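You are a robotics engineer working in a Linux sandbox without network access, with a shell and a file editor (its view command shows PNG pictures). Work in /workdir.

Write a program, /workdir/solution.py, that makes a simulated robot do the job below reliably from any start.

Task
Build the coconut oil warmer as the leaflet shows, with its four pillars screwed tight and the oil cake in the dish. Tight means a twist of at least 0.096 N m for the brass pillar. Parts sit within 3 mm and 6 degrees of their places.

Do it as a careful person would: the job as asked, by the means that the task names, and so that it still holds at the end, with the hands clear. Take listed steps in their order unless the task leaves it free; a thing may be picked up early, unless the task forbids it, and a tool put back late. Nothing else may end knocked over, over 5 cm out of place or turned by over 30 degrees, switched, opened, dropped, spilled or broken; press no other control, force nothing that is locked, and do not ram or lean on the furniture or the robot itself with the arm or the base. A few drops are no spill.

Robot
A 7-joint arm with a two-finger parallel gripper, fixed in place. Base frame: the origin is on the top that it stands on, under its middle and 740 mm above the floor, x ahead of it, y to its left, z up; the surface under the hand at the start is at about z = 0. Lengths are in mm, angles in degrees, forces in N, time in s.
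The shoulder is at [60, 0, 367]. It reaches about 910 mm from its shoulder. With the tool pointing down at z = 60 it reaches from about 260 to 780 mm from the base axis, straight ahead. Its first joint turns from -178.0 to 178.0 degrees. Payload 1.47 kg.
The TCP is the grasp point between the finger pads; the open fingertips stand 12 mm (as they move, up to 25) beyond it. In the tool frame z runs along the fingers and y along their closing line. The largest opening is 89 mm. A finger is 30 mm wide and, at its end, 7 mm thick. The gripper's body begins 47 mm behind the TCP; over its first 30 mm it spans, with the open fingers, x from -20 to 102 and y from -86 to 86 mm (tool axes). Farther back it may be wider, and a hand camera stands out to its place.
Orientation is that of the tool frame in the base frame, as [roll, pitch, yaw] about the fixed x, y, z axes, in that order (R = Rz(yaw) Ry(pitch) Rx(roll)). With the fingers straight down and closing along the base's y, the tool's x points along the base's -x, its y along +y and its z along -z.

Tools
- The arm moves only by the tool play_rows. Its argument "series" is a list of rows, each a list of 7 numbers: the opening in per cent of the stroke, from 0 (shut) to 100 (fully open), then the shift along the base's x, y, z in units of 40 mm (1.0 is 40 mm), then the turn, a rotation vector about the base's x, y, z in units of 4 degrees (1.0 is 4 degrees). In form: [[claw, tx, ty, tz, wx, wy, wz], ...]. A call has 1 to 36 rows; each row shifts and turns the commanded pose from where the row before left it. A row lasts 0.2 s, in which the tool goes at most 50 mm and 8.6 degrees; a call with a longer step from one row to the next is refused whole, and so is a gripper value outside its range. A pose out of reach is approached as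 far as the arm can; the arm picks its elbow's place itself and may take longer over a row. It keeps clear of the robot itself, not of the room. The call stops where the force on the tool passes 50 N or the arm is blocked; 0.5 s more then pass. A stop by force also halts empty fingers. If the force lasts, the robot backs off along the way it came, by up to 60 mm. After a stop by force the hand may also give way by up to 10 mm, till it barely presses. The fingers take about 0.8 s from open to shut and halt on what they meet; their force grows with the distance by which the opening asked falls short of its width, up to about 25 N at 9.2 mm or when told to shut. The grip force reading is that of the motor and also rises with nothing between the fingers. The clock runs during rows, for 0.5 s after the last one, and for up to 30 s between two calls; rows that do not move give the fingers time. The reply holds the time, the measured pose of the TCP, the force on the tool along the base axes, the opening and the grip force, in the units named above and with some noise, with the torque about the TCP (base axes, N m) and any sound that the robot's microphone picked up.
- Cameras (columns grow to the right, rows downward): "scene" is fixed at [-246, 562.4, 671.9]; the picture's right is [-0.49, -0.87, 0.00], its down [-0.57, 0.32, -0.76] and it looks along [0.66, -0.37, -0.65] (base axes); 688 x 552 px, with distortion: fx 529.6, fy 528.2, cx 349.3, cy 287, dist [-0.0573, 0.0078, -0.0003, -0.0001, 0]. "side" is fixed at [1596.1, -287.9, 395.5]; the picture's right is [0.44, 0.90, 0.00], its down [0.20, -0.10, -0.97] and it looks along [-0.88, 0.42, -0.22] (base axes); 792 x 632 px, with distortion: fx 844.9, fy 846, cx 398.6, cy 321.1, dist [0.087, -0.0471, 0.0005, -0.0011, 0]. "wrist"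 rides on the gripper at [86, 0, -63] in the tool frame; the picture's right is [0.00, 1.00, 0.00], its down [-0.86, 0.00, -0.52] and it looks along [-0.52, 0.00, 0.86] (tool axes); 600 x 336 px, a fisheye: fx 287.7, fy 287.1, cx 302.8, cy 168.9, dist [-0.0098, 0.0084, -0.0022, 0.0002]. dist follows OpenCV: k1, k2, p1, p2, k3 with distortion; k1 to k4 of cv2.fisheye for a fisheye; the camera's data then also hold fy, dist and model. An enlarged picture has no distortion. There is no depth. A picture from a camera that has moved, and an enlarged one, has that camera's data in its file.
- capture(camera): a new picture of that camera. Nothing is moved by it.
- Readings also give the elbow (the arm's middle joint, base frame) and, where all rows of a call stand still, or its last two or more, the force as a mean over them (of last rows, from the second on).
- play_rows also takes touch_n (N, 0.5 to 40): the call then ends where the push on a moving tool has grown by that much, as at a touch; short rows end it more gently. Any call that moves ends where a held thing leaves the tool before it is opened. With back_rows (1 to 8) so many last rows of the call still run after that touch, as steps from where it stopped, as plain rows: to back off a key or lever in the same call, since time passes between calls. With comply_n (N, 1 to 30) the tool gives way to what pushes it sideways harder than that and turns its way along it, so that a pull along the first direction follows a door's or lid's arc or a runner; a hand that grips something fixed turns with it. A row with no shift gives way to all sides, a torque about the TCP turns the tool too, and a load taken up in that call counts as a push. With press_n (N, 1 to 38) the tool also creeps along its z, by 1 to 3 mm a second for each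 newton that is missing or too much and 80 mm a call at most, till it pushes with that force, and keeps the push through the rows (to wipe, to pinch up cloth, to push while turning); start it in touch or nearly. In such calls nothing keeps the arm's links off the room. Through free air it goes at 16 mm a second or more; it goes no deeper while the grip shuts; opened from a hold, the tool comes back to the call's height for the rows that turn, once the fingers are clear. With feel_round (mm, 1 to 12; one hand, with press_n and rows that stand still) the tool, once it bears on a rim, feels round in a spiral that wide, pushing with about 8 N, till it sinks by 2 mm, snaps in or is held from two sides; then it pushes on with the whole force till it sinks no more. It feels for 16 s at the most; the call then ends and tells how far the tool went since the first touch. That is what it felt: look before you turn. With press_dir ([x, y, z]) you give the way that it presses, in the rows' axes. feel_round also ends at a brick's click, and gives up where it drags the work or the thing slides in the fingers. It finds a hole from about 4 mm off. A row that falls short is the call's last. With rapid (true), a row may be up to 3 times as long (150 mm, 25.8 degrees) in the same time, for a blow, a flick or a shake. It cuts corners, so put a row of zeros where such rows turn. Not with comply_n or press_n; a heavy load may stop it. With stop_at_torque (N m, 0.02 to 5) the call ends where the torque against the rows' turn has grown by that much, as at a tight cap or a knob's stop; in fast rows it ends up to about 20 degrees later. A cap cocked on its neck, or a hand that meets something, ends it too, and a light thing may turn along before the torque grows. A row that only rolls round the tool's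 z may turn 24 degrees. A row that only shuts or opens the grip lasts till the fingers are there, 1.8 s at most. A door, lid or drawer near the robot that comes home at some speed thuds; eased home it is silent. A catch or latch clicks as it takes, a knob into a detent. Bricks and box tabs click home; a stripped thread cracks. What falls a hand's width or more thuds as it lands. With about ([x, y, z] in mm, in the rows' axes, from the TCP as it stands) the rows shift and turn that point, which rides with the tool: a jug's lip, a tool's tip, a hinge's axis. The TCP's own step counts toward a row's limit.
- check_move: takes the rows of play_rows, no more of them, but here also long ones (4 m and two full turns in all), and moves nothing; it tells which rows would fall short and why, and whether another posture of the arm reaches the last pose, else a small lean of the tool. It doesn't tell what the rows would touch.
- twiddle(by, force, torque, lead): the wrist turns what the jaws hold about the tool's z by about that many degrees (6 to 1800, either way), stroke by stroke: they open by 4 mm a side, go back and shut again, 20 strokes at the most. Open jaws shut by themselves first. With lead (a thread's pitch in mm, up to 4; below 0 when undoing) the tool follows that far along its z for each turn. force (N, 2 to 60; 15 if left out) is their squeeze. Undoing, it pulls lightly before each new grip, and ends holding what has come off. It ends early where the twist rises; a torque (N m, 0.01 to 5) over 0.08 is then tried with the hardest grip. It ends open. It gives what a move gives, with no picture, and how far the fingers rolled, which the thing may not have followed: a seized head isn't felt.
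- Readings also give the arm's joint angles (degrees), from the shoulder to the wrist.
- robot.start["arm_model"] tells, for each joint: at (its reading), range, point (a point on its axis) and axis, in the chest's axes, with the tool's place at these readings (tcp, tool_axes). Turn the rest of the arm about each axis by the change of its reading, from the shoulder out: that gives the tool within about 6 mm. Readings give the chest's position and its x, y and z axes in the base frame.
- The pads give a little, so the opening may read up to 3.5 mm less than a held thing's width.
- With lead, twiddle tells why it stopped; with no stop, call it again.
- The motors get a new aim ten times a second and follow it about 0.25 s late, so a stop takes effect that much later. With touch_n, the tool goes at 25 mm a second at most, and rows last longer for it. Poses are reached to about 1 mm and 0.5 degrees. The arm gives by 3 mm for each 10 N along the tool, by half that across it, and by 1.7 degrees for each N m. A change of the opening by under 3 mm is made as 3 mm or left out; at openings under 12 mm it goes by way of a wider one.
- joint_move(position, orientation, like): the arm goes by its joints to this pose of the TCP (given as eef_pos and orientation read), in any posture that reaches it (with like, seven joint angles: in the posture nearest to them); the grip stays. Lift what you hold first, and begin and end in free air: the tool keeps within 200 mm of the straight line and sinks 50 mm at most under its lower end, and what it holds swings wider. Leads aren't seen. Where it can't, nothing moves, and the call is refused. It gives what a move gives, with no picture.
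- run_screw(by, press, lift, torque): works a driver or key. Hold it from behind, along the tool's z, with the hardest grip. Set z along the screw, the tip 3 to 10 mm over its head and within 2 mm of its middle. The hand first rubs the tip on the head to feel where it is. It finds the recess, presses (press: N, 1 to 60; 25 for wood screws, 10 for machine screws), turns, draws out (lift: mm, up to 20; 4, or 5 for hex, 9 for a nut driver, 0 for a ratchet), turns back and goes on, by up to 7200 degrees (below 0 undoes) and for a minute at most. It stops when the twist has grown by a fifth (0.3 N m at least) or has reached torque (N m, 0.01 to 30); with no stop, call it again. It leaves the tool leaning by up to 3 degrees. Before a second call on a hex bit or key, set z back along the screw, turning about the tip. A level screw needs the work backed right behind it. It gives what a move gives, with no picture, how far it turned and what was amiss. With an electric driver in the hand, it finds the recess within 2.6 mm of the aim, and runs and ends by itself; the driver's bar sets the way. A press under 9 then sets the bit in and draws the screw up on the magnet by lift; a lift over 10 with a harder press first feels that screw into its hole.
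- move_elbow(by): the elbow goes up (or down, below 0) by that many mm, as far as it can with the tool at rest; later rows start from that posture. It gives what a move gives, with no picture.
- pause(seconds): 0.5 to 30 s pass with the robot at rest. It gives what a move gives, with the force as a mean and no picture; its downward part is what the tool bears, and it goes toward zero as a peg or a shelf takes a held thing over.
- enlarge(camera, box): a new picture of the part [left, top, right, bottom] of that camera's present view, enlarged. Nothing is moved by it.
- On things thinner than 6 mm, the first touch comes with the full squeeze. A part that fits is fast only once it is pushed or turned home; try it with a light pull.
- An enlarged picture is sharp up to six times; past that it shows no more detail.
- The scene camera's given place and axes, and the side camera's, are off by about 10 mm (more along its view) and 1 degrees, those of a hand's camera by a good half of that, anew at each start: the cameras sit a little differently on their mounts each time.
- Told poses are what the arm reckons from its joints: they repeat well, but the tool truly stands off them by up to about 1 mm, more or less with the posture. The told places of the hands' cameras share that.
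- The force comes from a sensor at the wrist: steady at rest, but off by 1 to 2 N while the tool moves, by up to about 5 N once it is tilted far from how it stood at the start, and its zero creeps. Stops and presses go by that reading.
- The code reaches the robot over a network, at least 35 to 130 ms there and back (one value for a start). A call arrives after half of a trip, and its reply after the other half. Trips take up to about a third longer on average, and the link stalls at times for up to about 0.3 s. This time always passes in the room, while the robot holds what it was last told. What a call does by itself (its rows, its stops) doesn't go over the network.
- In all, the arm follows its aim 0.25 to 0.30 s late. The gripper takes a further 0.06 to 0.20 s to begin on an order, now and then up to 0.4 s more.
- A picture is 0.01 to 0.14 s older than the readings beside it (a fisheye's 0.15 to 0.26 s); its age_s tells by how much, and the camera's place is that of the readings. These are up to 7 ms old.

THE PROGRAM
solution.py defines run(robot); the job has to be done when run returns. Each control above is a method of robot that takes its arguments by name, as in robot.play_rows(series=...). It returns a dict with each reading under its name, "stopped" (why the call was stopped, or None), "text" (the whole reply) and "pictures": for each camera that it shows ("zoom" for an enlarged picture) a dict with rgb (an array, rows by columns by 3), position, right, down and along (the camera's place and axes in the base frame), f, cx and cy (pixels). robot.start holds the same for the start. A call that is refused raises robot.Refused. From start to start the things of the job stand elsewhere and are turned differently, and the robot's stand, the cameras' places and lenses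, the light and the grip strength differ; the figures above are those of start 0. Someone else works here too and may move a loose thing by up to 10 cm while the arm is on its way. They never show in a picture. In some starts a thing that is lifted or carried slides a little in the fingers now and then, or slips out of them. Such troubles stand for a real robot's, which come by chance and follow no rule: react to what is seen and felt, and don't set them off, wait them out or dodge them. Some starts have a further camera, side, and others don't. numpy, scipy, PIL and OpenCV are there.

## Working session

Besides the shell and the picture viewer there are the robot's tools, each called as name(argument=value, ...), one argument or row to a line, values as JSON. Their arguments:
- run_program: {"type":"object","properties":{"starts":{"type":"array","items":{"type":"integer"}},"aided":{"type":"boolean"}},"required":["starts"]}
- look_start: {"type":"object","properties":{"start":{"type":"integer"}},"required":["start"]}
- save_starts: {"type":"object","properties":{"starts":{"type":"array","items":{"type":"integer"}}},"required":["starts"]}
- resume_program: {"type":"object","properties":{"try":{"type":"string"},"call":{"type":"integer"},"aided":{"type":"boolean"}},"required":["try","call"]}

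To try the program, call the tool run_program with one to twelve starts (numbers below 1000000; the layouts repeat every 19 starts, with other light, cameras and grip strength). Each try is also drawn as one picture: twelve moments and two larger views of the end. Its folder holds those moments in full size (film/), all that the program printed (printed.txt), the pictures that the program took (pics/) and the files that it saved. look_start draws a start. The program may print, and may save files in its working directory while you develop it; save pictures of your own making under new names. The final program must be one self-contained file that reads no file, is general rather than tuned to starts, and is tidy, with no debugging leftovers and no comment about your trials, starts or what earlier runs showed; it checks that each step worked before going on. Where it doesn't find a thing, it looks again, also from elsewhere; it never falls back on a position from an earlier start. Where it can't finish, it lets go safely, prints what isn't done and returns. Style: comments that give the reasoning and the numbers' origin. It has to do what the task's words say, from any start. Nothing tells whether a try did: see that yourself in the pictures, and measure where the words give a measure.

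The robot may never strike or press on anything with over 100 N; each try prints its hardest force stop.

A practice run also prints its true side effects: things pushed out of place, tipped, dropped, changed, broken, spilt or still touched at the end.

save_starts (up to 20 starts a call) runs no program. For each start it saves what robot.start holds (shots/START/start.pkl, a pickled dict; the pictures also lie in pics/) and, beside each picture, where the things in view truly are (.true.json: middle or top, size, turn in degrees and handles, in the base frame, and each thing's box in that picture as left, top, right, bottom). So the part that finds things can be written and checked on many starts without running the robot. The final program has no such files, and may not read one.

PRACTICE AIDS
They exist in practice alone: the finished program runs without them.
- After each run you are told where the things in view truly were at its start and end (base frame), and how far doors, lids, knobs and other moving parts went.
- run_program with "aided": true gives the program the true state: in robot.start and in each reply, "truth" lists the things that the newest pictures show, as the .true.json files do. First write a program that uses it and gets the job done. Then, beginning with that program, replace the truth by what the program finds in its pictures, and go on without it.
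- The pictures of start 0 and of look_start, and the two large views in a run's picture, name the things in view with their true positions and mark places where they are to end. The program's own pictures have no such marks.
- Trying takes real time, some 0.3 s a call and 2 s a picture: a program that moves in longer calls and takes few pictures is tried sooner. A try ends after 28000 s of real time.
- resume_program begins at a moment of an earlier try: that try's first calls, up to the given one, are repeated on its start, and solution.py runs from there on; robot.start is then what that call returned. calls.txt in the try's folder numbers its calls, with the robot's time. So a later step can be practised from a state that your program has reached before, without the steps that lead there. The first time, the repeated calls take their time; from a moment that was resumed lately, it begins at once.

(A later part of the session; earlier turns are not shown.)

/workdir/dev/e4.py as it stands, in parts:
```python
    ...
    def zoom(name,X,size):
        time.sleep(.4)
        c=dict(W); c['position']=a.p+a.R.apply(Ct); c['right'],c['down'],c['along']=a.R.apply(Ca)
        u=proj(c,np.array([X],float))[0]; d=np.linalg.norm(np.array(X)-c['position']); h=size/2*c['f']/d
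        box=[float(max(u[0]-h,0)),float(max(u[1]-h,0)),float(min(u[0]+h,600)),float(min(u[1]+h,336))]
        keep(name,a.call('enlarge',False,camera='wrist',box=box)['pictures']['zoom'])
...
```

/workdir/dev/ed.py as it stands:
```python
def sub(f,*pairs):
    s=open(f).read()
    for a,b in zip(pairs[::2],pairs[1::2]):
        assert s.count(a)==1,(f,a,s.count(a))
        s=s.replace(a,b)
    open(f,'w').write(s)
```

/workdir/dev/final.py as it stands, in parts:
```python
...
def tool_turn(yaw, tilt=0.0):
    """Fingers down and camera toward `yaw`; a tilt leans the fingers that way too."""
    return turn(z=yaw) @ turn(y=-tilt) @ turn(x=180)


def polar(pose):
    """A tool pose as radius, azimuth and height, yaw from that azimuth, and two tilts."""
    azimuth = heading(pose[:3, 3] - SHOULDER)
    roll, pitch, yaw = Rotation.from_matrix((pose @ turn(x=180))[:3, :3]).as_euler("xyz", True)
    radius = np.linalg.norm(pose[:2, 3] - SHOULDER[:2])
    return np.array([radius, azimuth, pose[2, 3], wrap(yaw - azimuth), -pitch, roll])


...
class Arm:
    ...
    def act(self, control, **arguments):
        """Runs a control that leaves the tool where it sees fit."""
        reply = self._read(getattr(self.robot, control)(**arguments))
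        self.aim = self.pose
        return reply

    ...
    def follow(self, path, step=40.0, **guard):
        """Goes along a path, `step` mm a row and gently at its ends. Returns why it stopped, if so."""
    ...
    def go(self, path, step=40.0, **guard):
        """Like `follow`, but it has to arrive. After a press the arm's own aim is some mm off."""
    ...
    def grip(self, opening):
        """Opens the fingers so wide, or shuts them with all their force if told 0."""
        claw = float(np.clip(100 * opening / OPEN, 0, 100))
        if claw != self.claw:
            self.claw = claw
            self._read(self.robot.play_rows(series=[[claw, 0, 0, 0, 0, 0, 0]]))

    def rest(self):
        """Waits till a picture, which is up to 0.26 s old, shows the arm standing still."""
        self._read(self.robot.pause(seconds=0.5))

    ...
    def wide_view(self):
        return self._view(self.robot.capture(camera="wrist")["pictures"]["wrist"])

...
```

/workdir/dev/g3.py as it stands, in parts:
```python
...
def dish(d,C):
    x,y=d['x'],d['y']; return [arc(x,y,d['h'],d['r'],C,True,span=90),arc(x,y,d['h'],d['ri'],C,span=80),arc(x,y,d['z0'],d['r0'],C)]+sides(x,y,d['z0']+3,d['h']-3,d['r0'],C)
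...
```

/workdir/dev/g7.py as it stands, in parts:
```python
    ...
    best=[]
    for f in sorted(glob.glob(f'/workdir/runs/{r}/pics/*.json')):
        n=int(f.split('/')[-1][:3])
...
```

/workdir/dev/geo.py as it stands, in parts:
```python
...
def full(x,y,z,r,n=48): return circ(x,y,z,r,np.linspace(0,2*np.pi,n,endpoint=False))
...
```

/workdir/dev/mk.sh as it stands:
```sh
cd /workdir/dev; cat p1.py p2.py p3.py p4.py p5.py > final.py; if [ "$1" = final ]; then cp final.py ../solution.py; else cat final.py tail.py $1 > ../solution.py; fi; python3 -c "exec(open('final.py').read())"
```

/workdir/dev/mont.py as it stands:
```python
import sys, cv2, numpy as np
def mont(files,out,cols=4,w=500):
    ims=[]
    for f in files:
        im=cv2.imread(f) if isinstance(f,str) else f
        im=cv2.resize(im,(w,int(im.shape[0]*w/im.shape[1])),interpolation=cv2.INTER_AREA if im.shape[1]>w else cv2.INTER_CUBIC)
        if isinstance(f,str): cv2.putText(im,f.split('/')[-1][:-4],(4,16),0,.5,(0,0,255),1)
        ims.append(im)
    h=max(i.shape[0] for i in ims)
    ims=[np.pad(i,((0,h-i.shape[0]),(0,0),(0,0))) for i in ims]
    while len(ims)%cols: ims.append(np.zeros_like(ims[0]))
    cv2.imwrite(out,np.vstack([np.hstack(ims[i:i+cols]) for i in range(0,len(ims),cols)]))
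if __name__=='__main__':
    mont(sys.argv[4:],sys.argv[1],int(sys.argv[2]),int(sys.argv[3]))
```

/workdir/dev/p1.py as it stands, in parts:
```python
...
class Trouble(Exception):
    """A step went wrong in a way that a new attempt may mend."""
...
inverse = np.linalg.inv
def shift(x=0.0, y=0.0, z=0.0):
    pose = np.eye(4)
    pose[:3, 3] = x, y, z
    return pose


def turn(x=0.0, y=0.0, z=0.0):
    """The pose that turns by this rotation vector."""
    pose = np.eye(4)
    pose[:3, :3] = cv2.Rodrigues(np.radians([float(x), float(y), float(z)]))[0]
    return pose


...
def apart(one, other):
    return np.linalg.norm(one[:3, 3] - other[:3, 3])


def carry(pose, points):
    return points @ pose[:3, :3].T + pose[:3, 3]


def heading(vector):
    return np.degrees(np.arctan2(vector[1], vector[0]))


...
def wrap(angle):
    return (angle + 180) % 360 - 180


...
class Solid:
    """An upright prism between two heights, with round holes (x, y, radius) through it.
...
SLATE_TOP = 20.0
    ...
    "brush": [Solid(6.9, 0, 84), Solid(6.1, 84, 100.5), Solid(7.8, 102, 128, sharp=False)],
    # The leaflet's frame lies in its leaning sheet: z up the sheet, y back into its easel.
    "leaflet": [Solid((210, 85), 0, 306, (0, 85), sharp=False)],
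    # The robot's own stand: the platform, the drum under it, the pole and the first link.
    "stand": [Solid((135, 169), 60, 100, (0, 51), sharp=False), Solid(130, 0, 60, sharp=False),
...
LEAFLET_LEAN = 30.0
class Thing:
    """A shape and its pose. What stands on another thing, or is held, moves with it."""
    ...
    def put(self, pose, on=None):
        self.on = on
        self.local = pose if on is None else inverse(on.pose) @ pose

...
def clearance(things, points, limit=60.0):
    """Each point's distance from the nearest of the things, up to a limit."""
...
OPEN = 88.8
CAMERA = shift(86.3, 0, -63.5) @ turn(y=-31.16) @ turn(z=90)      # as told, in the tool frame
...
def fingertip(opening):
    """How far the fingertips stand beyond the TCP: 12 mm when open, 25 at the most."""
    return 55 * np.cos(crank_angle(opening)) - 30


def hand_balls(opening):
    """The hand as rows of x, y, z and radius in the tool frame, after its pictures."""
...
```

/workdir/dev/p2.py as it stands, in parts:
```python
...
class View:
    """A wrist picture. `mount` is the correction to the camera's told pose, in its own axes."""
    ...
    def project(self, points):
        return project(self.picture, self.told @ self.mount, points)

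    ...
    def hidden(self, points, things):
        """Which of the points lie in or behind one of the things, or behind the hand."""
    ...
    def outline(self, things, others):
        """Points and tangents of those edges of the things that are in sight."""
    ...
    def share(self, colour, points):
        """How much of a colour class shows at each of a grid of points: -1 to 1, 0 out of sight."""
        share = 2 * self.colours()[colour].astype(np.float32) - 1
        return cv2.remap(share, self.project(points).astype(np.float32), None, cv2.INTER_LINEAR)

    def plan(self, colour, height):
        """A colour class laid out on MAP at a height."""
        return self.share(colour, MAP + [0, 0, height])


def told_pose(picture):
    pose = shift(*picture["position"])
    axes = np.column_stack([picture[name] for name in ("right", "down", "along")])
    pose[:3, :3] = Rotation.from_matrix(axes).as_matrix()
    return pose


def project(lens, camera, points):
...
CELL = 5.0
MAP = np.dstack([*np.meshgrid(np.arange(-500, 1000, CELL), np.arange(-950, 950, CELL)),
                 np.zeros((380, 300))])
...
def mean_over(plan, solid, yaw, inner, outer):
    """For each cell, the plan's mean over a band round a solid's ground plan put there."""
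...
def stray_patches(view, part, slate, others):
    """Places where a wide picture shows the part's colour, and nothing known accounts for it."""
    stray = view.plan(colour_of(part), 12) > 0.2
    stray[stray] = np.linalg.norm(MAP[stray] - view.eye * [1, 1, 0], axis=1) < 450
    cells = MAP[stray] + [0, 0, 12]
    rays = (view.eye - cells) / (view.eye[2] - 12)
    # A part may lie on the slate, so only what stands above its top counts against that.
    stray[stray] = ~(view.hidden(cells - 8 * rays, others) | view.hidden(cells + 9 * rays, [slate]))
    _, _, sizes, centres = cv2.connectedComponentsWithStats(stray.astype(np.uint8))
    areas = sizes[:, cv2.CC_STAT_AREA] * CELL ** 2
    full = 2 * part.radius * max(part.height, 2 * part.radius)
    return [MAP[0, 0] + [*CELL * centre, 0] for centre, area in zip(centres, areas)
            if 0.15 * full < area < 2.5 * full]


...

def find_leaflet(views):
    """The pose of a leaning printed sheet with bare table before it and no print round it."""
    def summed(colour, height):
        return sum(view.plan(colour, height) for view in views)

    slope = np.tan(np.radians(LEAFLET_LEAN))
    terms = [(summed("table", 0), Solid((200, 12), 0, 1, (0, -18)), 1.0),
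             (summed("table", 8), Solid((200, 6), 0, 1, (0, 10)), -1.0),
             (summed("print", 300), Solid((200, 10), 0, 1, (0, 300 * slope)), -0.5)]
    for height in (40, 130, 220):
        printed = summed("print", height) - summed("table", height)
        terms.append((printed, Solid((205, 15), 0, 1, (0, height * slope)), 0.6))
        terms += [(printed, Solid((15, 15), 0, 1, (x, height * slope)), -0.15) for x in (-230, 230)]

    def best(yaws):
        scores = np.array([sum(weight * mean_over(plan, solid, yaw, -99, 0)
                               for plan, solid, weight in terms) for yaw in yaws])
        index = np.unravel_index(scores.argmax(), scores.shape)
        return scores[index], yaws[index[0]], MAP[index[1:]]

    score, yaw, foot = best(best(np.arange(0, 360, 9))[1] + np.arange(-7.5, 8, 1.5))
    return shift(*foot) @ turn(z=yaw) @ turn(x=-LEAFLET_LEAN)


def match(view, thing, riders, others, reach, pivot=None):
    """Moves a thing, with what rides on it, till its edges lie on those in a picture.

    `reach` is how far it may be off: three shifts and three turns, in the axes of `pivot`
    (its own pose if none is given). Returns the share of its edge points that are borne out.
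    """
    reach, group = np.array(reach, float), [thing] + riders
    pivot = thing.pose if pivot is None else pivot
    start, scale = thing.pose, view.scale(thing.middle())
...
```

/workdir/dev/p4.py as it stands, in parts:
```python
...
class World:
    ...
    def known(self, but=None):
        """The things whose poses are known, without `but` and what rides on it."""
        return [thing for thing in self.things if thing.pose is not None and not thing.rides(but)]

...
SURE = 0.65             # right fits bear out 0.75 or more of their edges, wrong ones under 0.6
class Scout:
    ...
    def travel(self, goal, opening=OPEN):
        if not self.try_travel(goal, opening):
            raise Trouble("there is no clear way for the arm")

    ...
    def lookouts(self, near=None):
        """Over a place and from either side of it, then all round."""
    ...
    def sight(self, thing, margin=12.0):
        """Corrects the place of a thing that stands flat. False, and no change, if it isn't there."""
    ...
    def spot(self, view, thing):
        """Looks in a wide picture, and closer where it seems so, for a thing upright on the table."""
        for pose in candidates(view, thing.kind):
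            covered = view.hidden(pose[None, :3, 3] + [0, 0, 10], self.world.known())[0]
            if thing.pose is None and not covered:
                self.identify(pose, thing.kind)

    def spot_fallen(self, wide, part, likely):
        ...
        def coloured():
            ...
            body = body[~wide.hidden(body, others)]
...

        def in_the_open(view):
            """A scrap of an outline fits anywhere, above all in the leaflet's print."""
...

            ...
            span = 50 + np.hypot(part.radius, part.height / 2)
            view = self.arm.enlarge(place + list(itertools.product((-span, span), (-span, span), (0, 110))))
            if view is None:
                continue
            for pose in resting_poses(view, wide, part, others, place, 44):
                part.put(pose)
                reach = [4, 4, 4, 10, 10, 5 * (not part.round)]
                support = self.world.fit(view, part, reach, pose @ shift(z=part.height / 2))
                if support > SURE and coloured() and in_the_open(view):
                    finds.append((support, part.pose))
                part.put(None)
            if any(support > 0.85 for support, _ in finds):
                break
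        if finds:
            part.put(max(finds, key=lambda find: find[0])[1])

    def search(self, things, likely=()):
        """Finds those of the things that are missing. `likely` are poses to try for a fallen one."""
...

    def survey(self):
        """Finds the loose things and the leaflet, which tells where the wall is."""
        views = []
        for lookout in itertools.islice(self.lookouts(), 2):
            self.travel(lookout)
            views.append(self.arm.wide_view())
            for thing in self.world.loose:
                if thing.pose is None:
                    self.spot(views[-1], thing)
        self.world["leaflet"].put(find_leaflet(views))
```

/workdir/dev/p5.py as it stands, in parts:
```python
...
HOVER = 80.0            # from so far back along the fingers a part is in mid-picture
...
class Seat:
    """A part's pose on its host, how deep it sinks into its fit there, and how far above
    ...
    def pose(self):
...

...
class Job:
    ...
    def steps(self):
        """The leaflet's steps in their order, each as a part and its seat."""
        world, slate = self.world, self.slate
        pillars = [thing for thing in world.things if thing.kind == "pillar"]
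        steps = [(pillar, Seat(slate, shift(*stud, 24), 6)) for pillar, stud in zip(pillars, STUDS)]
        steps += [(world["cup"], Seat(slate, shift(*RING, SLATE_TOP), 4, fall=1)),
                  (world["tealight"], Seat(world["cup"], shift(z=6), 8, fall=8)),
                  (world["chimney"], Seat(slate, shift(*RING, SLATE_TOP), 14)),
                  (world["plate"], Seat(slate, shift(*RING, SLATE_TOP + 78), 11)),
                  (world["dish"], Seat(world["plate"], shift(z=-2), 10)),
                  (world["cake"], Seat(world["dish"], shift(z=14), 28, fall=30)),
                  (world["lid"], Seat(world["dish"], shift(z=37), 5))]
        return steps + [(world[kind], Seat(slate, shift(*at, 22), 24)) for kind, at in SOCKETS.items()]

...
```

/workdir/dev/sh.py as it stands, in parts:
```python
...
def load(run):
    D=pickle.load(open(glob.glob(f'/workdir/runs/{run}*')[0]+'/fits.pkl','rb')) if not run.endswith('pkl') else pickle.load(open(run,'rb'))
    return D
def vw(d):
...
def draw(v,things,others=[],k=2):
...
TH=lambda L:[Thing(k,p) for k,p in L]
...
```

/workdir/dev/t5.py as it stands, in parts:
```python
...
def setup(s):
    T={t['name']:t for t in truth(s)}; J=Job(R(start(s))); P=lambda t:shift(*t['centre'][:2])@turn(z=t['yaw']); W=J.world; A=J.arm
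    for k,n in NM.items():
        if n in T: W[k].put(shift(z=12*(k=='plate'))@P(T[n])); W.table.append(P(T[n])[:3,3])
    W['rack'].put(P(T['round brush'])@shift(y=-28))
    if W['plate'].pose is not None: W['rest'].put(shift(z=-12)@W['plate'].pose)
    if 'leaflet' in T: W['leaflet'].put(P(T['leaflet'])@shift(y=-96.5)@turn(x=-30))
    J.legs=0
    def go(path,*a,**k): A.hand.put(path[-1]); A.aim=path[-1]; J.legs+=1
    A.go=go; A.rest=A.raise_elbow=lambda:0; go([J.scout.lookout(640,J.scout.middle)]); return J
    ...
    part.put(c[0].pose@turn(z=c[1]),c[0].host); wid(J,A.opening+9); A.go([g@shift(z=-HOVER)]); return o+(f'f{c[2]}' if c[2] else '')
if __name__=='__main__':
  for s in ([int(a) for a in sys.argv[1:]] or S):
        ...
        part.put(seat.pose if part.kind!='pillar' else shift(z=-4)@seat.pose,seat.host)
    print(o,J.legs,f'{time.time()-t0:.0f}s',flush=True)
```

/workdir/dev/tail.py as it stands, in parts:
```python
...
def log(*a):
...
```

View /workdir/v/a.png

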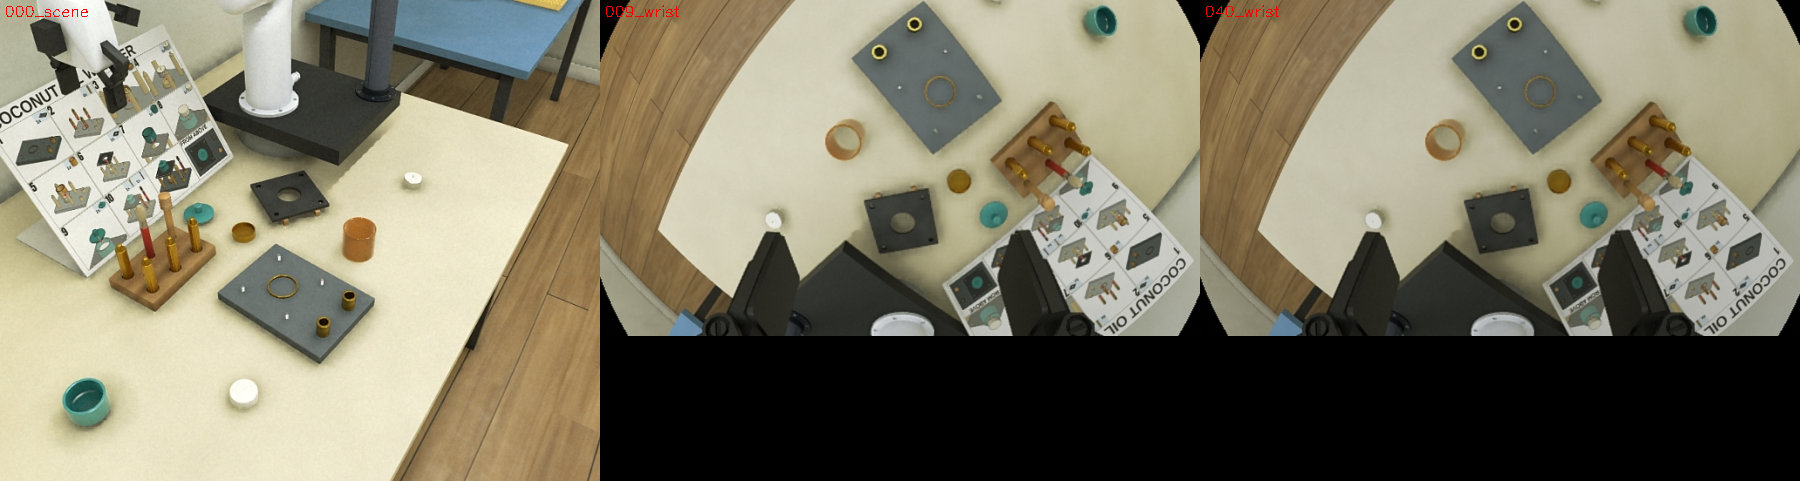

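```bash
cd /workdir/dev; python3 - <<'EOF'
from ed import sub
sub('p1.py','''    # The leaflet's frame lies in its leaning sheet: z up the sheet, y back into its easel.
    "leaflet": [Solid((210, 85), 0, 306, (0, 85), sharp=False)],
''','''    # The leaflet's frame lies in its leaning sheet: y runs up it, and its easel is below z = 0.
    "leaflet": [Solid((210, 153), 0, 0, (0, 153), rim=True),
                Solid((210, 153), -170, 0, (0, 153), sharp=False)],
''')
s=open('p2.py').read()
a=s.index('def find_leaflet'); b=s.index('def match')
s=s[:a]+'''def find_leaflet(views, others):
    """The leaflet's pose, and the share of its outline that the wide pictures bear out.

    Trials are made wherever a leaning sheet would show print, with bare table before it.
    """
    def summed(colour, height):
        return sum(view.plan(colour, height) for view in views)

    slope = np.tan(np.radians(LEAFLET_LEAN))
    terms = [(summed("table", 0), Solid((200, 12), 0, 1, (0, -18)), 0.6),
             (summed("table", 8), Solid((200, 6), 0, 1, (0, 10)), -1.0),
             (summed("print", 300), Solid((200, 10), 0, 1, (0, 300 * slope)), -0.5),
             (1.0 * (clearance(others, MAP + [0, 0, 8]) < 0), Solid((205, 80), 0, 1, (0, 85)), -30.0)]
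    for height in (40, 130, 220):
        printed = summed("print", height) - summed("table", height)
        terms.append((printed, Solid((205, 15), 0, 1, (0, height * slope)), 0.6))
        terms += [(printed, Solid((15, 15), 0, 1, (x, height * slope)), -0.15) for x in (-230, 230)]
    peaks = []
    for yaw in range(0, 360, 6):
        score = sum(weight * mean_over(plan, solid, yaw, -99, 0) for plan, solid, weight in terms)
        peaks.append((score.max(), yaw, MAP[np.unravel_index(score.argmax(), score.shape)]))
    trials = []
    for _, yaw, foot in sorted(peaks, key=lambda peak: -peak[0])[:10]:
        pivot = shift(*foot) @ turn(z=yaw)
        leaflet, supports = Thing("leaflet", pivot @ turn(x=90 - LEAFLET_LEAN)), []
        for view, reach in itertools.product(views, (30,)):
            supports.append(match(view, leaflet, [], others, [reach, reach, 0, 0, 0, 5], pivot))
            trials.append((supports[-1]*len(view.outline([leaflet],others)[0]), supports[-1], leaflet.pose,_))
    return trials


'''+s[b:]
open('p2.py','w').write(s)
sub('t5.py',"@shift(y=-96.5)@turn(x=-30)","@shift(y=-96.5)@turn(x=60)")
EOF
sh mk.sh; cat > t8.py <<'EOF'
from t5 import *
import re,os
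def survey_views(run):
    L=open(run+'/log.txt').read(); c=int(re.search(r'#(\d+) calibrate',L)[1]); mount=pickle.load(open(run+'/fits.pkl','rb'))[-1]['mount']; V=[]
    for f in sorted(glob.glob(run+'/pics/*_wrist.json')):
        if int(f.split('/')[-1][:3])>c and len(V)<2:
            j=json.load(open(f)); j['rgb']=cv2.imread(f[:-4]+'png')[...,::-1].copy(); b=hand_balls(88.8); b[:,:3]=carry(told_pose(j)@inverse(CAMERA),b[:,:3]); V.append(View(j,mount,b))
    return V
if __name__=='__main__':
  for run in sys.argv[1:]:
    run='/workdir/runs/'+run; s=int(run.split('start')[1])%19; W=setup(s).world; T=W['leaflet'].pose; W['leaflet'].put(None); V=survey_views(run); t0=time.time()
    tr=find_leaflet(V,W.known()); e=lambda p:(apart(p,T),abs(wrap(heading(p[:,0])-heading(T[:,0]))))
    good=[t for t in tr if e(t[2])[0]<12 and e(t[2])[1]<2]; bad=[t for t in tr if e(t[2])[0]>30 or e(t[2])[1]>8]; k=lambda t:t[0]
    f=lambda t:f"n{t[0]:.0f} s{t[1]:.2f} r{t[3]:.1f} {carry(inverse(T@turn(x=-60)),t[2][:3,3])} {e(t[2])[1]:.1f}"
    print(s,'best',f(max(tr,key=k)),'| good',len(good),'| bad',f(max(bad,key=k)) if bad else '',f'{time.time()-t0:.0f}s',flush=True)
EOF
python3 t8.py 017_start{9,2,3,6,7} > /tmp/a.txt & python3 t8.py 017_start13 016_start{5,18} 015_start{0,12} > /tmp/b.txt; wait; cat /tmp/a.txt /tmp/b.txt
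```

```text
9 best n170 s0.87 r4.6 [-2.  3. -0.] 0.5 | good 8 | bad n146 s0.74 r3.9 [-67. 238.  -0.] 149.4 7s
2 best n167 s0.88 r5.6 [-3.  2. -0.] 0.5 | good 5 | bad n141 s0.59 r4.9 [-76. 175.  -0.] 133.6 7s
3 best n170 s0.89 r6.4 [-3.  1. -0.] 0.0 | good 8 | bad n131 s0.46 r5.4 [-143.  266.   -0.] 124.1 8s
6 best n147 s0.92 r6.0 [ 1.  4. -0.] 0.2 | good 8 | bad n124 s0.78 r5.2 [ -3. 104.  -0.] 178.2 7s
7 best n150 s0.99 r7.1 [-1.  5. -0.] 0.2 | good 7 | bad n96 s0.77 r6.0 [-12. 112.  -0.] 179.0 7s
13 best n194 s0.89 r5.3 [-4.  1. -0.] 0.2 | good 5 | bad n92 s0.21 r4.7 [-248.   76.   -0.] 65.4 7s
5 best n213 s0.76 r6.8 [ 1. -2.  0.] 0.3 | good 7 | bad n134 s0.66 r5.8 [-149.  203.   -0.] 108.3 8s
18 best n202 s0.87 r6.4 [-2.  3.  0.] 0.3 | good 9 | bad n144 s0.37 r5.1 [-37. 110.   0.] 145.0 8s
0 best n247 s0.79 r7.8 [-1. -1.  0.] 0.5 | good 6 | bad n139 s0.49 r6.7 [-48.  -2.   0.] 0.4 8sTraceback (most recent call last):
  File "/workdir/dev/t8.py", line 13, in <module>
    good=[t for t in tr if e(t[2])[0]<12 and e(t[2])[1]<2]; bad=[t for t in tr if e(t[2])[0]>30 or e(t[2])[1]>8]; k=lambda t:t[0]
                           ~^^^^^^
  File "/workdir/dev/t8.py", line 12, in <lambda>
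    tr=find_leaflet(V,W.known()); e=lambda p:(apart(p,T),abs(wrap(heading(p[:,0])-heading(T[:,0]))))
                                              ~~~~~^^^^^
  File "<string>", line 52, in apart
TypeError: 'NoneType' object is not subscriptable
```

```bash
cd /workdir/dev; python3 - <<'EOF'
from ed import sub
s=open('p2.py').read()
a=s.index('    trials = []\n    for _, yaw, foot'); b=s.index('def match')
s=s[:a]+'''
    # An outline finds edges anywhere in the print, but only the right one has none outside it.
    along = np.linspace(0.05, 0.95, 20)
    border = np.array([(x, 306 * t, 0) for t in along for x in (-232, 232)]
                      + [(420 * t - 210, y, z) for t in along for y, z in ((328, 0), (-11, 19))])
    trials = []
    for _, yaw, foot in sorted(peaks, key=lambda peak: -peak[0])[:10]:
        pivot = shift(*foot) @ turn(z=yaw)
        leaflet, merit = Thing("leaflet", pivot @ turn(x=90 - LEAFLET_LEAN)), 0
        for view in views:
            support = match(view, leaflet, [], others, [30, 30, 0, 0, 0, 5], pivot)
            outside = carry(leaflet.pose, border)
            calm = -view.share("print", outside[None])[0] * ~view.hidden(outside, others)
            trials.append((support * calm.sum(), support, leaflet.pose,_))
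    return trials


'''+s[b:]
open('p2.py','w').write(s)
EOF
sh mk.sh; python3 t8.py 017_start{9,2,3,6,7} > /tmp/a.txt & python3 t8.py 017_start13 016_start{5,18} 015_start0 > /tmp/b.txt; wait; cat /tmp/a.txt /tmp/b.txt
```

```text
9 best n27 s0.87 r4.6 [-2.  3. -0.] 0.5 | good 8 | bad n5 s0.87 r3.7 [-7. 58. -0.] 0.4 7s
2 best n38 s0.88 r5.6 [-3.  2. -0.] 0.5 | good 5 | bad n9 s0.91 r5.0 [-33. 144.  -0.] 154.5 7s
3 best n39 s0.89 r6.4 [-3.  1. -0.] 0.0 | good 8 | bad n8 s0.49 r5.5 [-153.  284.   -0.] 124.1 7s
6 best n28 s0.92 r6.0 [ 1.  4. -0.] 0.2 | good 8 | bad n2 s0.23 r5.3 [15. 84. -0.] 24.9 6s
7 best n32 s0.99 r7.0 [-1.  5. -0.] 0.2 | good 7 | bad n-2 s0.06 r6.2 [ -3. 126.  -0.] 176.3 6s
13 best n44 s0.89 r5.3 [-4.  1. -0.] 0.2 | good 5 | bad n10 s0.69 r4.4 [-5. 68. -0.] 174.2 7s
5 best n41 s0.76 r6.8 [ 1. -2.  0.] 0.3 | good 7 | bad n6 s0.66 r5.8 [-149.  203.   -0.] 108.3 7s
18 best n41 s0.87 r6.4 [-2.  3.  0.] 0.3 | good 9 | bad n2 s0.48 r5.1 [-16.  44.   0.] 6.6 7s
0 best n31 s1.00 r7.8 [-5.  4. -0.] 0.4 | good 6 | bad n11 s0.41 r6.7 [-49.   3.  -0.] 2.9 7s
```

```bash
cd /workdir/dev; python3 - <<'EOF'
from ed import sub
sub('p2.py','''    """The leaflet's pose, and the share of its outline that the wide pictures bear out.
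''','''    """The leaflet's pose in wide pictures, or None.
''','''    trials = []
    for _, yaw, foot in sorted(peaks, key=lambda peak: -peak[0])[:10]:
        pivot = shift(*foot) @ turn(z=yaw)
        leaflet, merit = Thing("leaflet", pivot @ turn(x=90 - LEAFLET_LEAN)), 0
''','''    trials = [(18, None)]       # right poses score 25 or more, wrong ones about 10 at most
    for _, yaw, foot in sorted(peaks, key=lambda peak: -peak[0])[:10]:
        pivot = shift(*foot) @ turn(z=yaw)
        leaflet = Thing("leaflet", pivot @ turn(x=90 - LEAFLET_LEAN))
''','''            trials.append((support * calm.sum(), support, leaflet.pose,_))
    return trials
''','''            trials.append((support * calm.sum(), leaflet.pose))
    return max(trials, key=lambda trial: trial[0])[1]
''')
s=open('p4.py').read(); a=s.index('    def survey(self)')
s=s[:a]+'''    def survey(self):
        """Finds the loose things and the leaflet, which tells where the wall is."""
        views, leaflet = [], self.world["leaflet"]
        for lookout in itertools.islice(self.lookouts(), 6):
            self.travel(lookout)
            views.append(self.arm.wide_view())
            for thing in self.world.loose:
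                if thing.pose is None:
                    self.spot(views[-1], thing)
            if len(views) > 1:
                leaflet.put(find_leaflet(views[-2:], self.world.known(but=leaflet)))
            if leaflet.pose is not None:
                return
        raise Trouble("the leaflet is nowhere to be seen")
'''
open('p4.py','w').write(s)
EOF
sh mk.sh; sed -n '/#123 fit/,$p' ../runs/017_start9/log.txt | head -12 | cut -c1-150; python3 - <<'EOF'
from sh import *
D={d['id']:d for d in load('017_start9')}; ims=[]
for i in (123,):
    d=D[i]; f=max(d['fits'],key=lambda f:f['s']); ims.append(draw(vw(d),[Thing(f['kind'],f['p1'])],TH([o for o in f['others'] if o[0]!='leaflet'])))
mont(ims,'/workdir/v/a.png',1,400)
EOF
```

```text
 244.7    #123 fit cup 0.97 d [-20.37 -26.71   4.63] rot [-2.42  5.96  0.  ] at [708.  565.8  42.9]
 244.7    #123 fit cup 0.86 d [-12.78 -48.36  -3.28] rot [ 6.99  6.11 -0.  ] at [714.1 568.   38.1]
 244.7 #123 spot_fallen cup FOUND [707.97 559.43  40.06] lean 114 (9s)
 244.7 #123 choose_grasp TROUBLE the hand has no way to the pillar
 254.3 #124 recover [437.  39. 401.  70.   0.  -0.] w88.7 g0.1 e-18 (6s)
 254.3 #124 choose_grasp TROUBLE the hand has no way to the pillar
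 260.2 #125 recover [437.  39. 401.  70.   0.  -0.] w88.7 g0.2 e-18 (4s)
 260.2 #125 choose_grasp TROUBLE the hand has no way to the pillar
 266.2 #126 recover [437.  39. 401.  70.   0.  -0.] w88.7 g0.1 e-18 (4s)
 266.2 #126 choose_grasp TROUBLE the hand has no way to the pillar
 272.2 #127 recover [437.  39. 401.  70.   0.  -0.] w88.7 g0.1 e-18 (4s)
 272.2 #127 choose_grasp TROUBLE the hand has no way to the pillar
```

View /workdir/v/a.png

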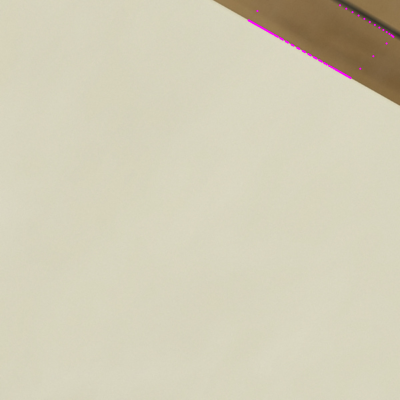

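```bash
cd /workdir/dev; python3 - <<'EOF'
from ed import sub
sub('p2.py','''view.eye * [1, 1, 0], axis=1) < 450
''','''view.eye * [1, 1, 0], axis=1) < 520
''','''    return [MAP[0, 0] + [*CELL * centre, 0] for centre, area in zip(centres, areas)
            if 0.15 * full < area < 2.5 * full]
''','''    places = [MAP[0, 0] + [*CELL * centre, 0] for centre, area in zip(centres, areas)
              if 0.15 * full < area < 2.5 * full]
    # Patches at the limit of the search may be scraps of the floor.
    return [place for place in places if np.linalg.norm((place - view.eye)[:2]) < 440]
''')
sub('p4.py','''                if support > SURE and coloured() and in_the_open(view):
''','''                if support > SURE and apart(part.pose, pose) < 12 and coloured() and in_the_open(view):
''')
sub('p5.py','Seat(slate, shift(*at, 22), 24)','Seat(slate, shift(*at, SLATE_TOP), 26)')
EOF
cat > mkres.py <<'EOF'
import sys,pickle,base64,zlib
S=pickle.load(open(f'/workdir/runs/{sys.argv[1]}/states.pkl','rb')); n=int(sys.argv[2]); st=S[n]; print(st['kind'],'call',st['call'])
open('res.py','w').write(f'''
import base64,zlib
_ST=pickle.loads(zlib.decompress(base64.b64decode({base64.b64encode(zlib.compress(pickle.dumps(st)))!r})))
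_i0=Job.__init__
def _i1(s,robot):
    robot.start=_ST['start']; _i0(s,robot); W=s.world; _N[0]=_ST['call']
    for t,(on,loc) in zip(W.things,_ST['things']): t.on=None if on is None else W.things[on]; t.local=loc
    L=W['leaflet']
    if L.pose[2,2]>.8: L.put(L.pose@turn(x=90))
    W.table=_ST['table']; s.arm.mount=_ST['mount']; s.scout.calibrated=True; s.arm.act('pause',seconds=.5); s.arm.claw=100*s.arm.opening/OPEN
Job.__init__=_i1
Job.prepare=lambda s:True
_steps=Job.steps
Job.steps=lambda s:_steps(s)[{n+1}:]
''')
EOF
python3 mkres.py 017_start13 9
cat > x3.py <<'EOF'
def _drag(s):
    A,W,S=s.arm,s.world,s.scout; cake,dish=W['cake'],W['dish']; Z=[[0,0,0,0,0,0,0]]
    def look():
        S.sight(dish,1.5); ok=S.sight(cake,6); return (cake.pose-dish.pose)[:2,3]
    az=polar(dish.pose)[1]
    for k,(press,want) in enumerate([(0.3,None),(1.0,None),(1.0,(0,3)),(2.0,(-3,0)),(.6,None),(1.5,None)]):
        top=shift(*dish.pose[:2,3],cake.pose[2,3]+18)@tool_turn(az)@shift(z=-fingertip(0))
        if k==0: S.travel(top@shift(z=-HOVER),0.); A.grip(0); A.rest()
        off=look(); d=(np.zeros(2) if want is None else np.array(want))-off
        p=shift(*off,0)@top
        A.go([p@shift(z=-6)],10.); A.rest(); f0=A.act('pause',seconds=1)['wrist_force']
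        st=A.follow([p@shift(z=3)],.6,touch_n=2); z1=A.pose[2,3]-p[2,3]; f1=A.act('pause',seconds=.5)['wrist_force']
        q=shift(z=-press)@A.pose; A.follow([q],1.); f2=A.act('pause',seconds=.5)['wrist_force']
        A.follow([shift(*d,0)@q],1.); f3=A.act('pause',seconds=.5)['wrist_force']; mv=(A.pose-q)[:2,3]
        A.go([shift(z=15)@A.pose],3.); A.go([top@shift(z=-HOVER)]); A.rest()
        log('DRAG',k,'off',off,'moved',mv,'now',look(),'z',round(z1,1),f0,f1,f2,f3)
Job.build=_drag
EOF
cat res.py x3.py > x.py; sh mk.sh x.py
```

```text
cake call 461
```

resume_program(
  try="017_start13",
  call=461,
)

```text
start 13: the program ran to its end; ended at 1056 s after 103 calls; force stops 0; side effects: none; picture: runs/018_start13/film.png
truly, at the start (base frame, mm): slate base middle [376.0, 354.0, 23.0], turned 96.0 degrees; candle cup middle [157.0, 316.0, 7.0], turned -70.0 degrees; tealight middle [175.0, 392.0, 9.0], turned 58.0 degrees; glass chimney middle [276.0, 543.0, 28.0], turned 1.0 degrees; top plate middle [189.0, 196.0, 16.0], turned 170.0 degrees; teal dish middle [573.0, 199.0, 21.0], turned -127.0 degrees; coconut oil cake middle [784.0, 235.0, 9.0], turned -111.0 degrees; teal lid middle [-4.0, 330.0, 15.0], turned -153.0 degrees; round brush middle [652.0, 291.0, 69.0], turned 176.0 degrees; oil dipper middle [596.0, 294.0, 63.0], turned 176.0 degrees; brass pillar middle [712.0, 343.0, 50.0], turned 176.0 degrees; brass pillar middle [656.0, 347.0, 50.0], turned 176.0 degrees; brass pillar middle [600.0, 350.0, 50.0], turned 176.0 degrees; brass pillar middle [708.0, 287.0, 50.0], turned 176.0 degrees; parts block middle [654.0, 319.0, 11.0], turned 176.0 degrees; leaflet middle [383.0, -42.0, 133.0], turned 174.0 degrees
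truly, at the end (base frame, mm): slate base middle [377.0, 354.0, 23.0], turned 96.0 degrees; candle cup middle [380.0, 326.0, 27.0], turned -123.0 degrees; tealight middle [380.0, 327.0, 35.0], turned 15.0 degrees; glass chimney middle [380.0, 325.0, 48.0], turned -53.0 degrees; top plate middle [381.0, 326.0, 102.0], turned 96.0 degrees; teal dish middle [381.0, 327.0, 117.0], turned -100.0 degrees; coconut oil cake middle [380.0, 326.0, 119.0], turned -86.0 degrees; teal lid middle [-4.0, 330.0, 15.0], turned -153.0 degrees; round brush middle [652.0, 291.0, 69.0], turned 176.0 degrees; oil dipper middle [596.0, 294.0, 63.0], turned 176.0 degrees; brass pillar middle [329.0, 367.0, 65.0], turned -147.0 degrees; brass pillar middle [421.0, 377.0, 65.0], turned -177.0 degrees; brass pillar middle [431.0, 286.0, 65.0], turned 151.0 degrees; brass pillar middle [339.0, 276.0, 65.0], turned -157.0 degrees; plate rest middle [189.0, 195.0, 6.0], turned 171.0 degrees; parts block middle [654.0, 319.0, 11.0], turned 176.0 degrees
sim 1055.4 real 227
```

```bash
cd /workdir/runs; d=$(ls -d 018*); grep -E "DRAG|END|TROUB|play_rows" $d/log.txt | cut -c1-220; cd ../dev; cat > g10.py <<'EOF'
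from sh import *
import json,re
ims=[]
for r in ('017_start6','017_start3','017_start7'):
    L=open(f'/workdir/runs/{r}/log.txt').read(); rest=np.vstack([eval(re.search(r'rest \d+ (.*)',L)[1]),[0,0,0,1]]); mount=load(r)[-1]['mount']
    f=sorted(glob.glob(f'/workdir/runs/{r}/pics/*zoom.json'))[-1]; j=json.load(open(f)); cam=told_pose(j)@mount
    g=np.dstack([*np.meshgrid(np.arange(-80,80,.4),np.arange(80,-80,-.4)),np.full((400,400),12.)]); m=project(j,cam,carry(rest,g)).astype(np.float32)
    im=cv2.remap(cv2.imread(f[:-4]+'png'),m,None,cv2.INTER_CUBIC); cv2.rectangle(im,(52,52),(347,347),(255,0,255),1); ims.append(im); print(carry(inverse(rest),cam[:3,3]))
mont(ims,'/workdir/v/a.png',3,400)
EOF
python3 g10.py
```

```text
 947.0    #472 play_rows {'touch_n': 2} eef_pos: [386.5, 324.7, 152.3] | wrist_force: [-0.3, 0.1, 0.4] | width: 0.0 | stopped in row 13: TOUCH
 960.6 DRAG 0 off [ 5.08 -1.69] moved [-4.9  2. ] now [-0.03 -0.96] z -0.1 [-0.3, 0.4, -0.4] [-0.3, 0.2, 0.1] [-0.3, 0.3, 0.0] [0.5, 0.3, 2.2]
 966.1    #488 play_rows {'touch_n': 2} eef_pos: [381.3, 324.8, 152.5] | wrist_force: [-0.3, 0.2, 0.4] | width: 0.0 | stopped in row 13: TOUCH
 979.2 DRAG 1 off [-0.   -0.89] moved [0.2 0.2] now [ 0.22 -0.57] z 0.1 [-0.4, 0.3, -0.4] [-0.3, 0.1, -0.3] [-0.4, 0.2, 2.1] [-1.5, -0.8, 4.5]
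 984.6    #504 play_rows {'touch_n': 2} eef_pos: [382.4, 325.5, 152.5] | wrist_force: [-0.1, 0.5, 0.4] | width: 0.0 | stopped in row 12: TOUCH
 997.9 DRAG 2 off [ 0.21 -0.67] moved [0.1 3.8] now [-0.62  2.98] z 0.1 [-0.4, 0.3, -0.3] [-0.2, 0.3, 0.1] [-0.6, 0.1, 2.3] [-0.6, -1.3, 4.2]
1003.4    #520 play_rows {'touch_n': 2} eef_pos: [380.1, 329.3, 152.6] | wrist_force: [-0.3, 0.0, 0.2] | width: 0.0 | stopped in row 11: TOUCH
1017.9 DRAG 3 off [-0.77  2.96] moved [-0.8 -1.8] now [-2.77 -0.32] z 0.2 [-0.1, 0.1, -0.4] [-0.7, -0.1, -0.2] [-1.7, -1.0, 4.2] [0.6, 0.2, 6.5]
1023.3    #537 play_rows {'touch_n': 2} eef_pos: [379.0, 325.7, 152.5] | wrist_force: [-0.3, 0.0, 0.2] | width: 0.0 | stopped in row 12: TOUCH
1036.2 DRAG 4 off [-2.77 -0.35] moved [2.2 1. ] now [-0.93  0.4 ] z 0.1 [-0.4, 0.4, -0.1] [-0.6, 0.2, 0.0] [-0.4, 0.2, -0.1] [-1.4, -0.1, 2.7]
1041.8    #553 play_rows {'touch_n': 2} eef_pos: [381.4, 326.4, 152.5] | wrist_force: [-0.3, 0.3, 0.2] | width: 0.0 | stopped in row 12: TOUCH
1055.4 DRAG 5 off [-0.87  0.37] moved [0.3 0.2] now [-0.84 -0.45] z 0.1 [-0.3, 0.1, -0.4] [-0.4, 0.5, 0.0] [-0.5, 0.4, 2.5] [-1.9, 0.1, 6.5]
[ -1.14  17.12 502.83]
[219.36 154.77 489.9 ]
[-49.05 -24.3  496.78]
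```

View /workdir/v/a.png

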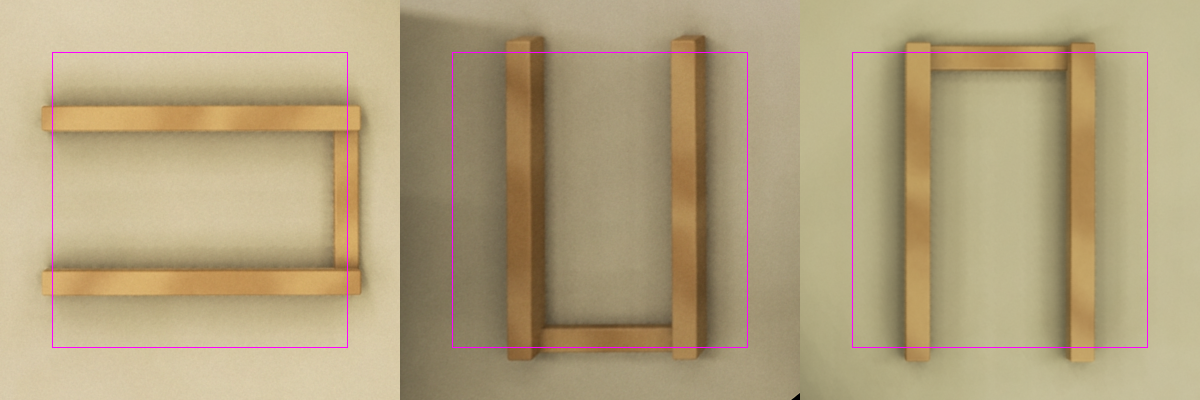

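```bash
cd /workdir/runs; for s in 6 13; do sed -n '/advance lid DONE/,/advance brush DONE/p' 017_start$s/log.txt | grep -vE "fit (slate|rack)|DONE" | cut -c8-175; done; cd ../dev; python3 - <<'EOF'
from sh import *
ims=[]
for r in ('017_start6','017_start13'):
    D=[d for d in load(r) if d['fits'][-1]['kind'] in('dipper','brush')]
    for d in D:
        if d['fits'][-1]['held']:
            f=max(d['fits'],key=lambda f:f['s']); im=draw(vw(d),[Thing(f['kind'],f['p1'])],TH([o for o in f['others'] if o[0]!='leaflet'])); cv2.putText(im,str(d['id']),(10,50),0,1.6,(0,0,255),3); ims.append(im)
mont([ims[i] for i in (1,3,5,7)],'/workdir/v/a.png',4,450)
EOF
```

```text
#514 choose_grasp dipper [373.  15. 118.  -4.  -0.  -0.] open 36 theta 0 (1s)
   #519 fit dipper 0.84 d [ 0.13 -0.    0.  ] rot [ 0.06 -0.21  0.  ] at [419.9  99.4   5. ]
   #530 fit dipper HELD 0.94 d [-0.58 -0.26 -0.25] rot [ 0.11 -0.19  0.  ] at [418.8  99.3  35.1]
#530 pick dipper [373.  15. 147.  -3.   0.  -0.] w19.7 g21.7 e-0 (21s)
#531 choose_seating dipper [441. -10. 134.  -1.   0.  -0.] fall 0  (0s)
   #535 fit dipper HELD 0.96 d [-0.11 -0.11  0.  ] rot [ 0.03 -0.06  0.  ] at [493.1 -79.4 101.8]
   #544 play_rows {'touch_n': 4} eef_pos: [494.6, -80.6, 157.4] | wrist_force: [-0.8, -1.0, -0.5] | width: 19.7 | stopped in row 5: TOUCH
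   #545 play_rows {'press_n': 8, 'feel_round': 3, 'press_dir': [0, 0, -1]} eef_pos: [497.9, -79.7, 130.4] | wrist_force: [-2.9, -1.1, 8.1] | width: 19.1 | the tool went
#545 lower dipper True off [ 3.25  0.54 -3.76] lean 0.2 F [-2.9, -1.1, 8.1] (60s)
   #552 fit dipper 0.92 d [-0.93 -0.27  0.  ] rot [0. 0. 0.] at [493.6 -79.2  22. ]
#553 choose_grasp brush [335.  22. 126.  -0.  -0.  -0.] open 32 theta 0 (1s)
   #558 fit brush 0.94 d [1.13 1.2  0.  ] rot [ 1.22 -0.98  0.  ] at [372.1 126.4   5. ]
   #569 fit brush HELD 0.89 d [ 5.3  -0.93  2.01] rot [0.48 5.07 0.  ] at [375.3 128.1  32.5]
#569 pick brush [332.  22. 155.   0.   1.   0.] w15.7 g21.7 e0 (24s)
#570 choose_seating brush [405. -18. 145.  -4.  -5.  -1.] fall 0  (1s)
   #575 fit brush HELD 0.97 d [-7.    0.18 -3.41] rot [-0.19 -6.56 -0.  ] at [ 433.9 -119.6  106. ]
#577 choose_seating brush [398. -18. 141.  -3.   1.  -0.] fall 0  (1s)
   #581 fit brush HELD 0.99 d [ 0.02  0.03 -0.06] rot [-0.02 -0.01 -0.  ] at [ 440.8 -122.1  102. ]
   #590 play_rows {'touch_n': 4} eef_pos: [439.9, -122.6, 140.6] | wrist_force: [-0.3, -1.1, -0.2] | width: 15.7 | stopped in row 20: TOUCH
#590 lower brush True off [ 0.71 -0.09 -0.57] lean 0.1 F [-0.3, -1.1, -0.2] (17s)
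   #596 fit brush 0.98 d [-0.66 -0.09  0.  ] rot [0. 0. 0.] at [ 440.2 -121.9   22. ]
#493 choose_grasp dipper [612.  29. 118.  -3.  -0.  -0.] open 36 theta 0 (0s)
   #498 fit dipper 0.97 d [-0.54 -0.47  0.  ] rot [-0.35  0.45 -0.  ] at [596.9 295.3   5. ]
   #509 fit dipper HELD 0.99 d [-1.46 -0.27 -0.06] rot [ 0.35 -0.55  0.  ] at [595.5 294.7  35.5]
#509 pick dipper [612.  29. 148.  -3.   0.  -0.] w20.0 g27.7 e14 (20s)
#510 choose_seating dipper [557.  52. 135.   4.   0.  -1.] fall 0  (0s)
   #516 fit dipper HELD 0.97 d [ 0.11  0.11 -0.12] rot [-0.08 -0.03 -0.  ] at [402.4 438.4 101.6]
   #522 play_rows {'touch_n': 4} eef_pos: [402.8, 438.7, 158.0] | wrist_force: [-0.6, -0.1, -0.6] | width: 20.0 | stopped in row 6: TOUCH
   #523 play_rows {'press_n': 8, 'feel_round': 3, 'press_dir': [0, 0, -1]} eef_pos: [401.6, 437.7, 131.7] | wrist_force: [0.2, -0.2, 8.2] | width: 20.0 | the tool went 
#523 lower dipper True off [-0.03 -0.34 -3.23] lean 0.5 F [0.2, -0.2, 8.2] (52s)
   #530 fit dipper 0.94 d [0.28 0.15 0.  ] rot [ 0.  0. -0.] at [402.5 437.9  22. ]
#531 choose_grasp brush [660.  26. 126.   0.  -0.  -0.] open 32 theta 0 (1s)
   #536 fit brush 0.98 d [ 1.29  0.65 -0.  ] rot [ 0.13 -0.4  -0.  ] at [651.  290.6   5. ]
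   #544 fit brush HELD 0.99 d [ 1.14 -0.22 -1.47] rot [ 0.29  0.6  -0.  ] at [651.8 291.3  36.6]
#544 pick brush [660.  26. 156.   0.  -1.   0.] w15.6 g27.9 e8 (21s)
#545 choose_seating brush [511.  58. 141.  -1.  -1.  -0.] fall 0  (0s)
   #550 fit brush HELD 0.99 d [ 0.13  0.08 -0.3 ] rot [-0.03 -0.08 -0.  ] at [334.3 431.  102.8]
   #557 play_rows {'touch_n': 4} eef_pos: [334.0, 430.8, 140.6] | wrist_force: [-0.1, 0.4, 0.2] | width: 15.6 | stopped in row 20: TOUCH
#557 lower brush True off [-0.19  1.18 -0.44] lean 0.2 F [-0.1, 0.4, 0.2] (17s)
   #563 fit brush 0.96 d [ 0.76 -0.11  0.  ] rot [ 0.  0. -0.] at [334.8 431.1  22. ]
```

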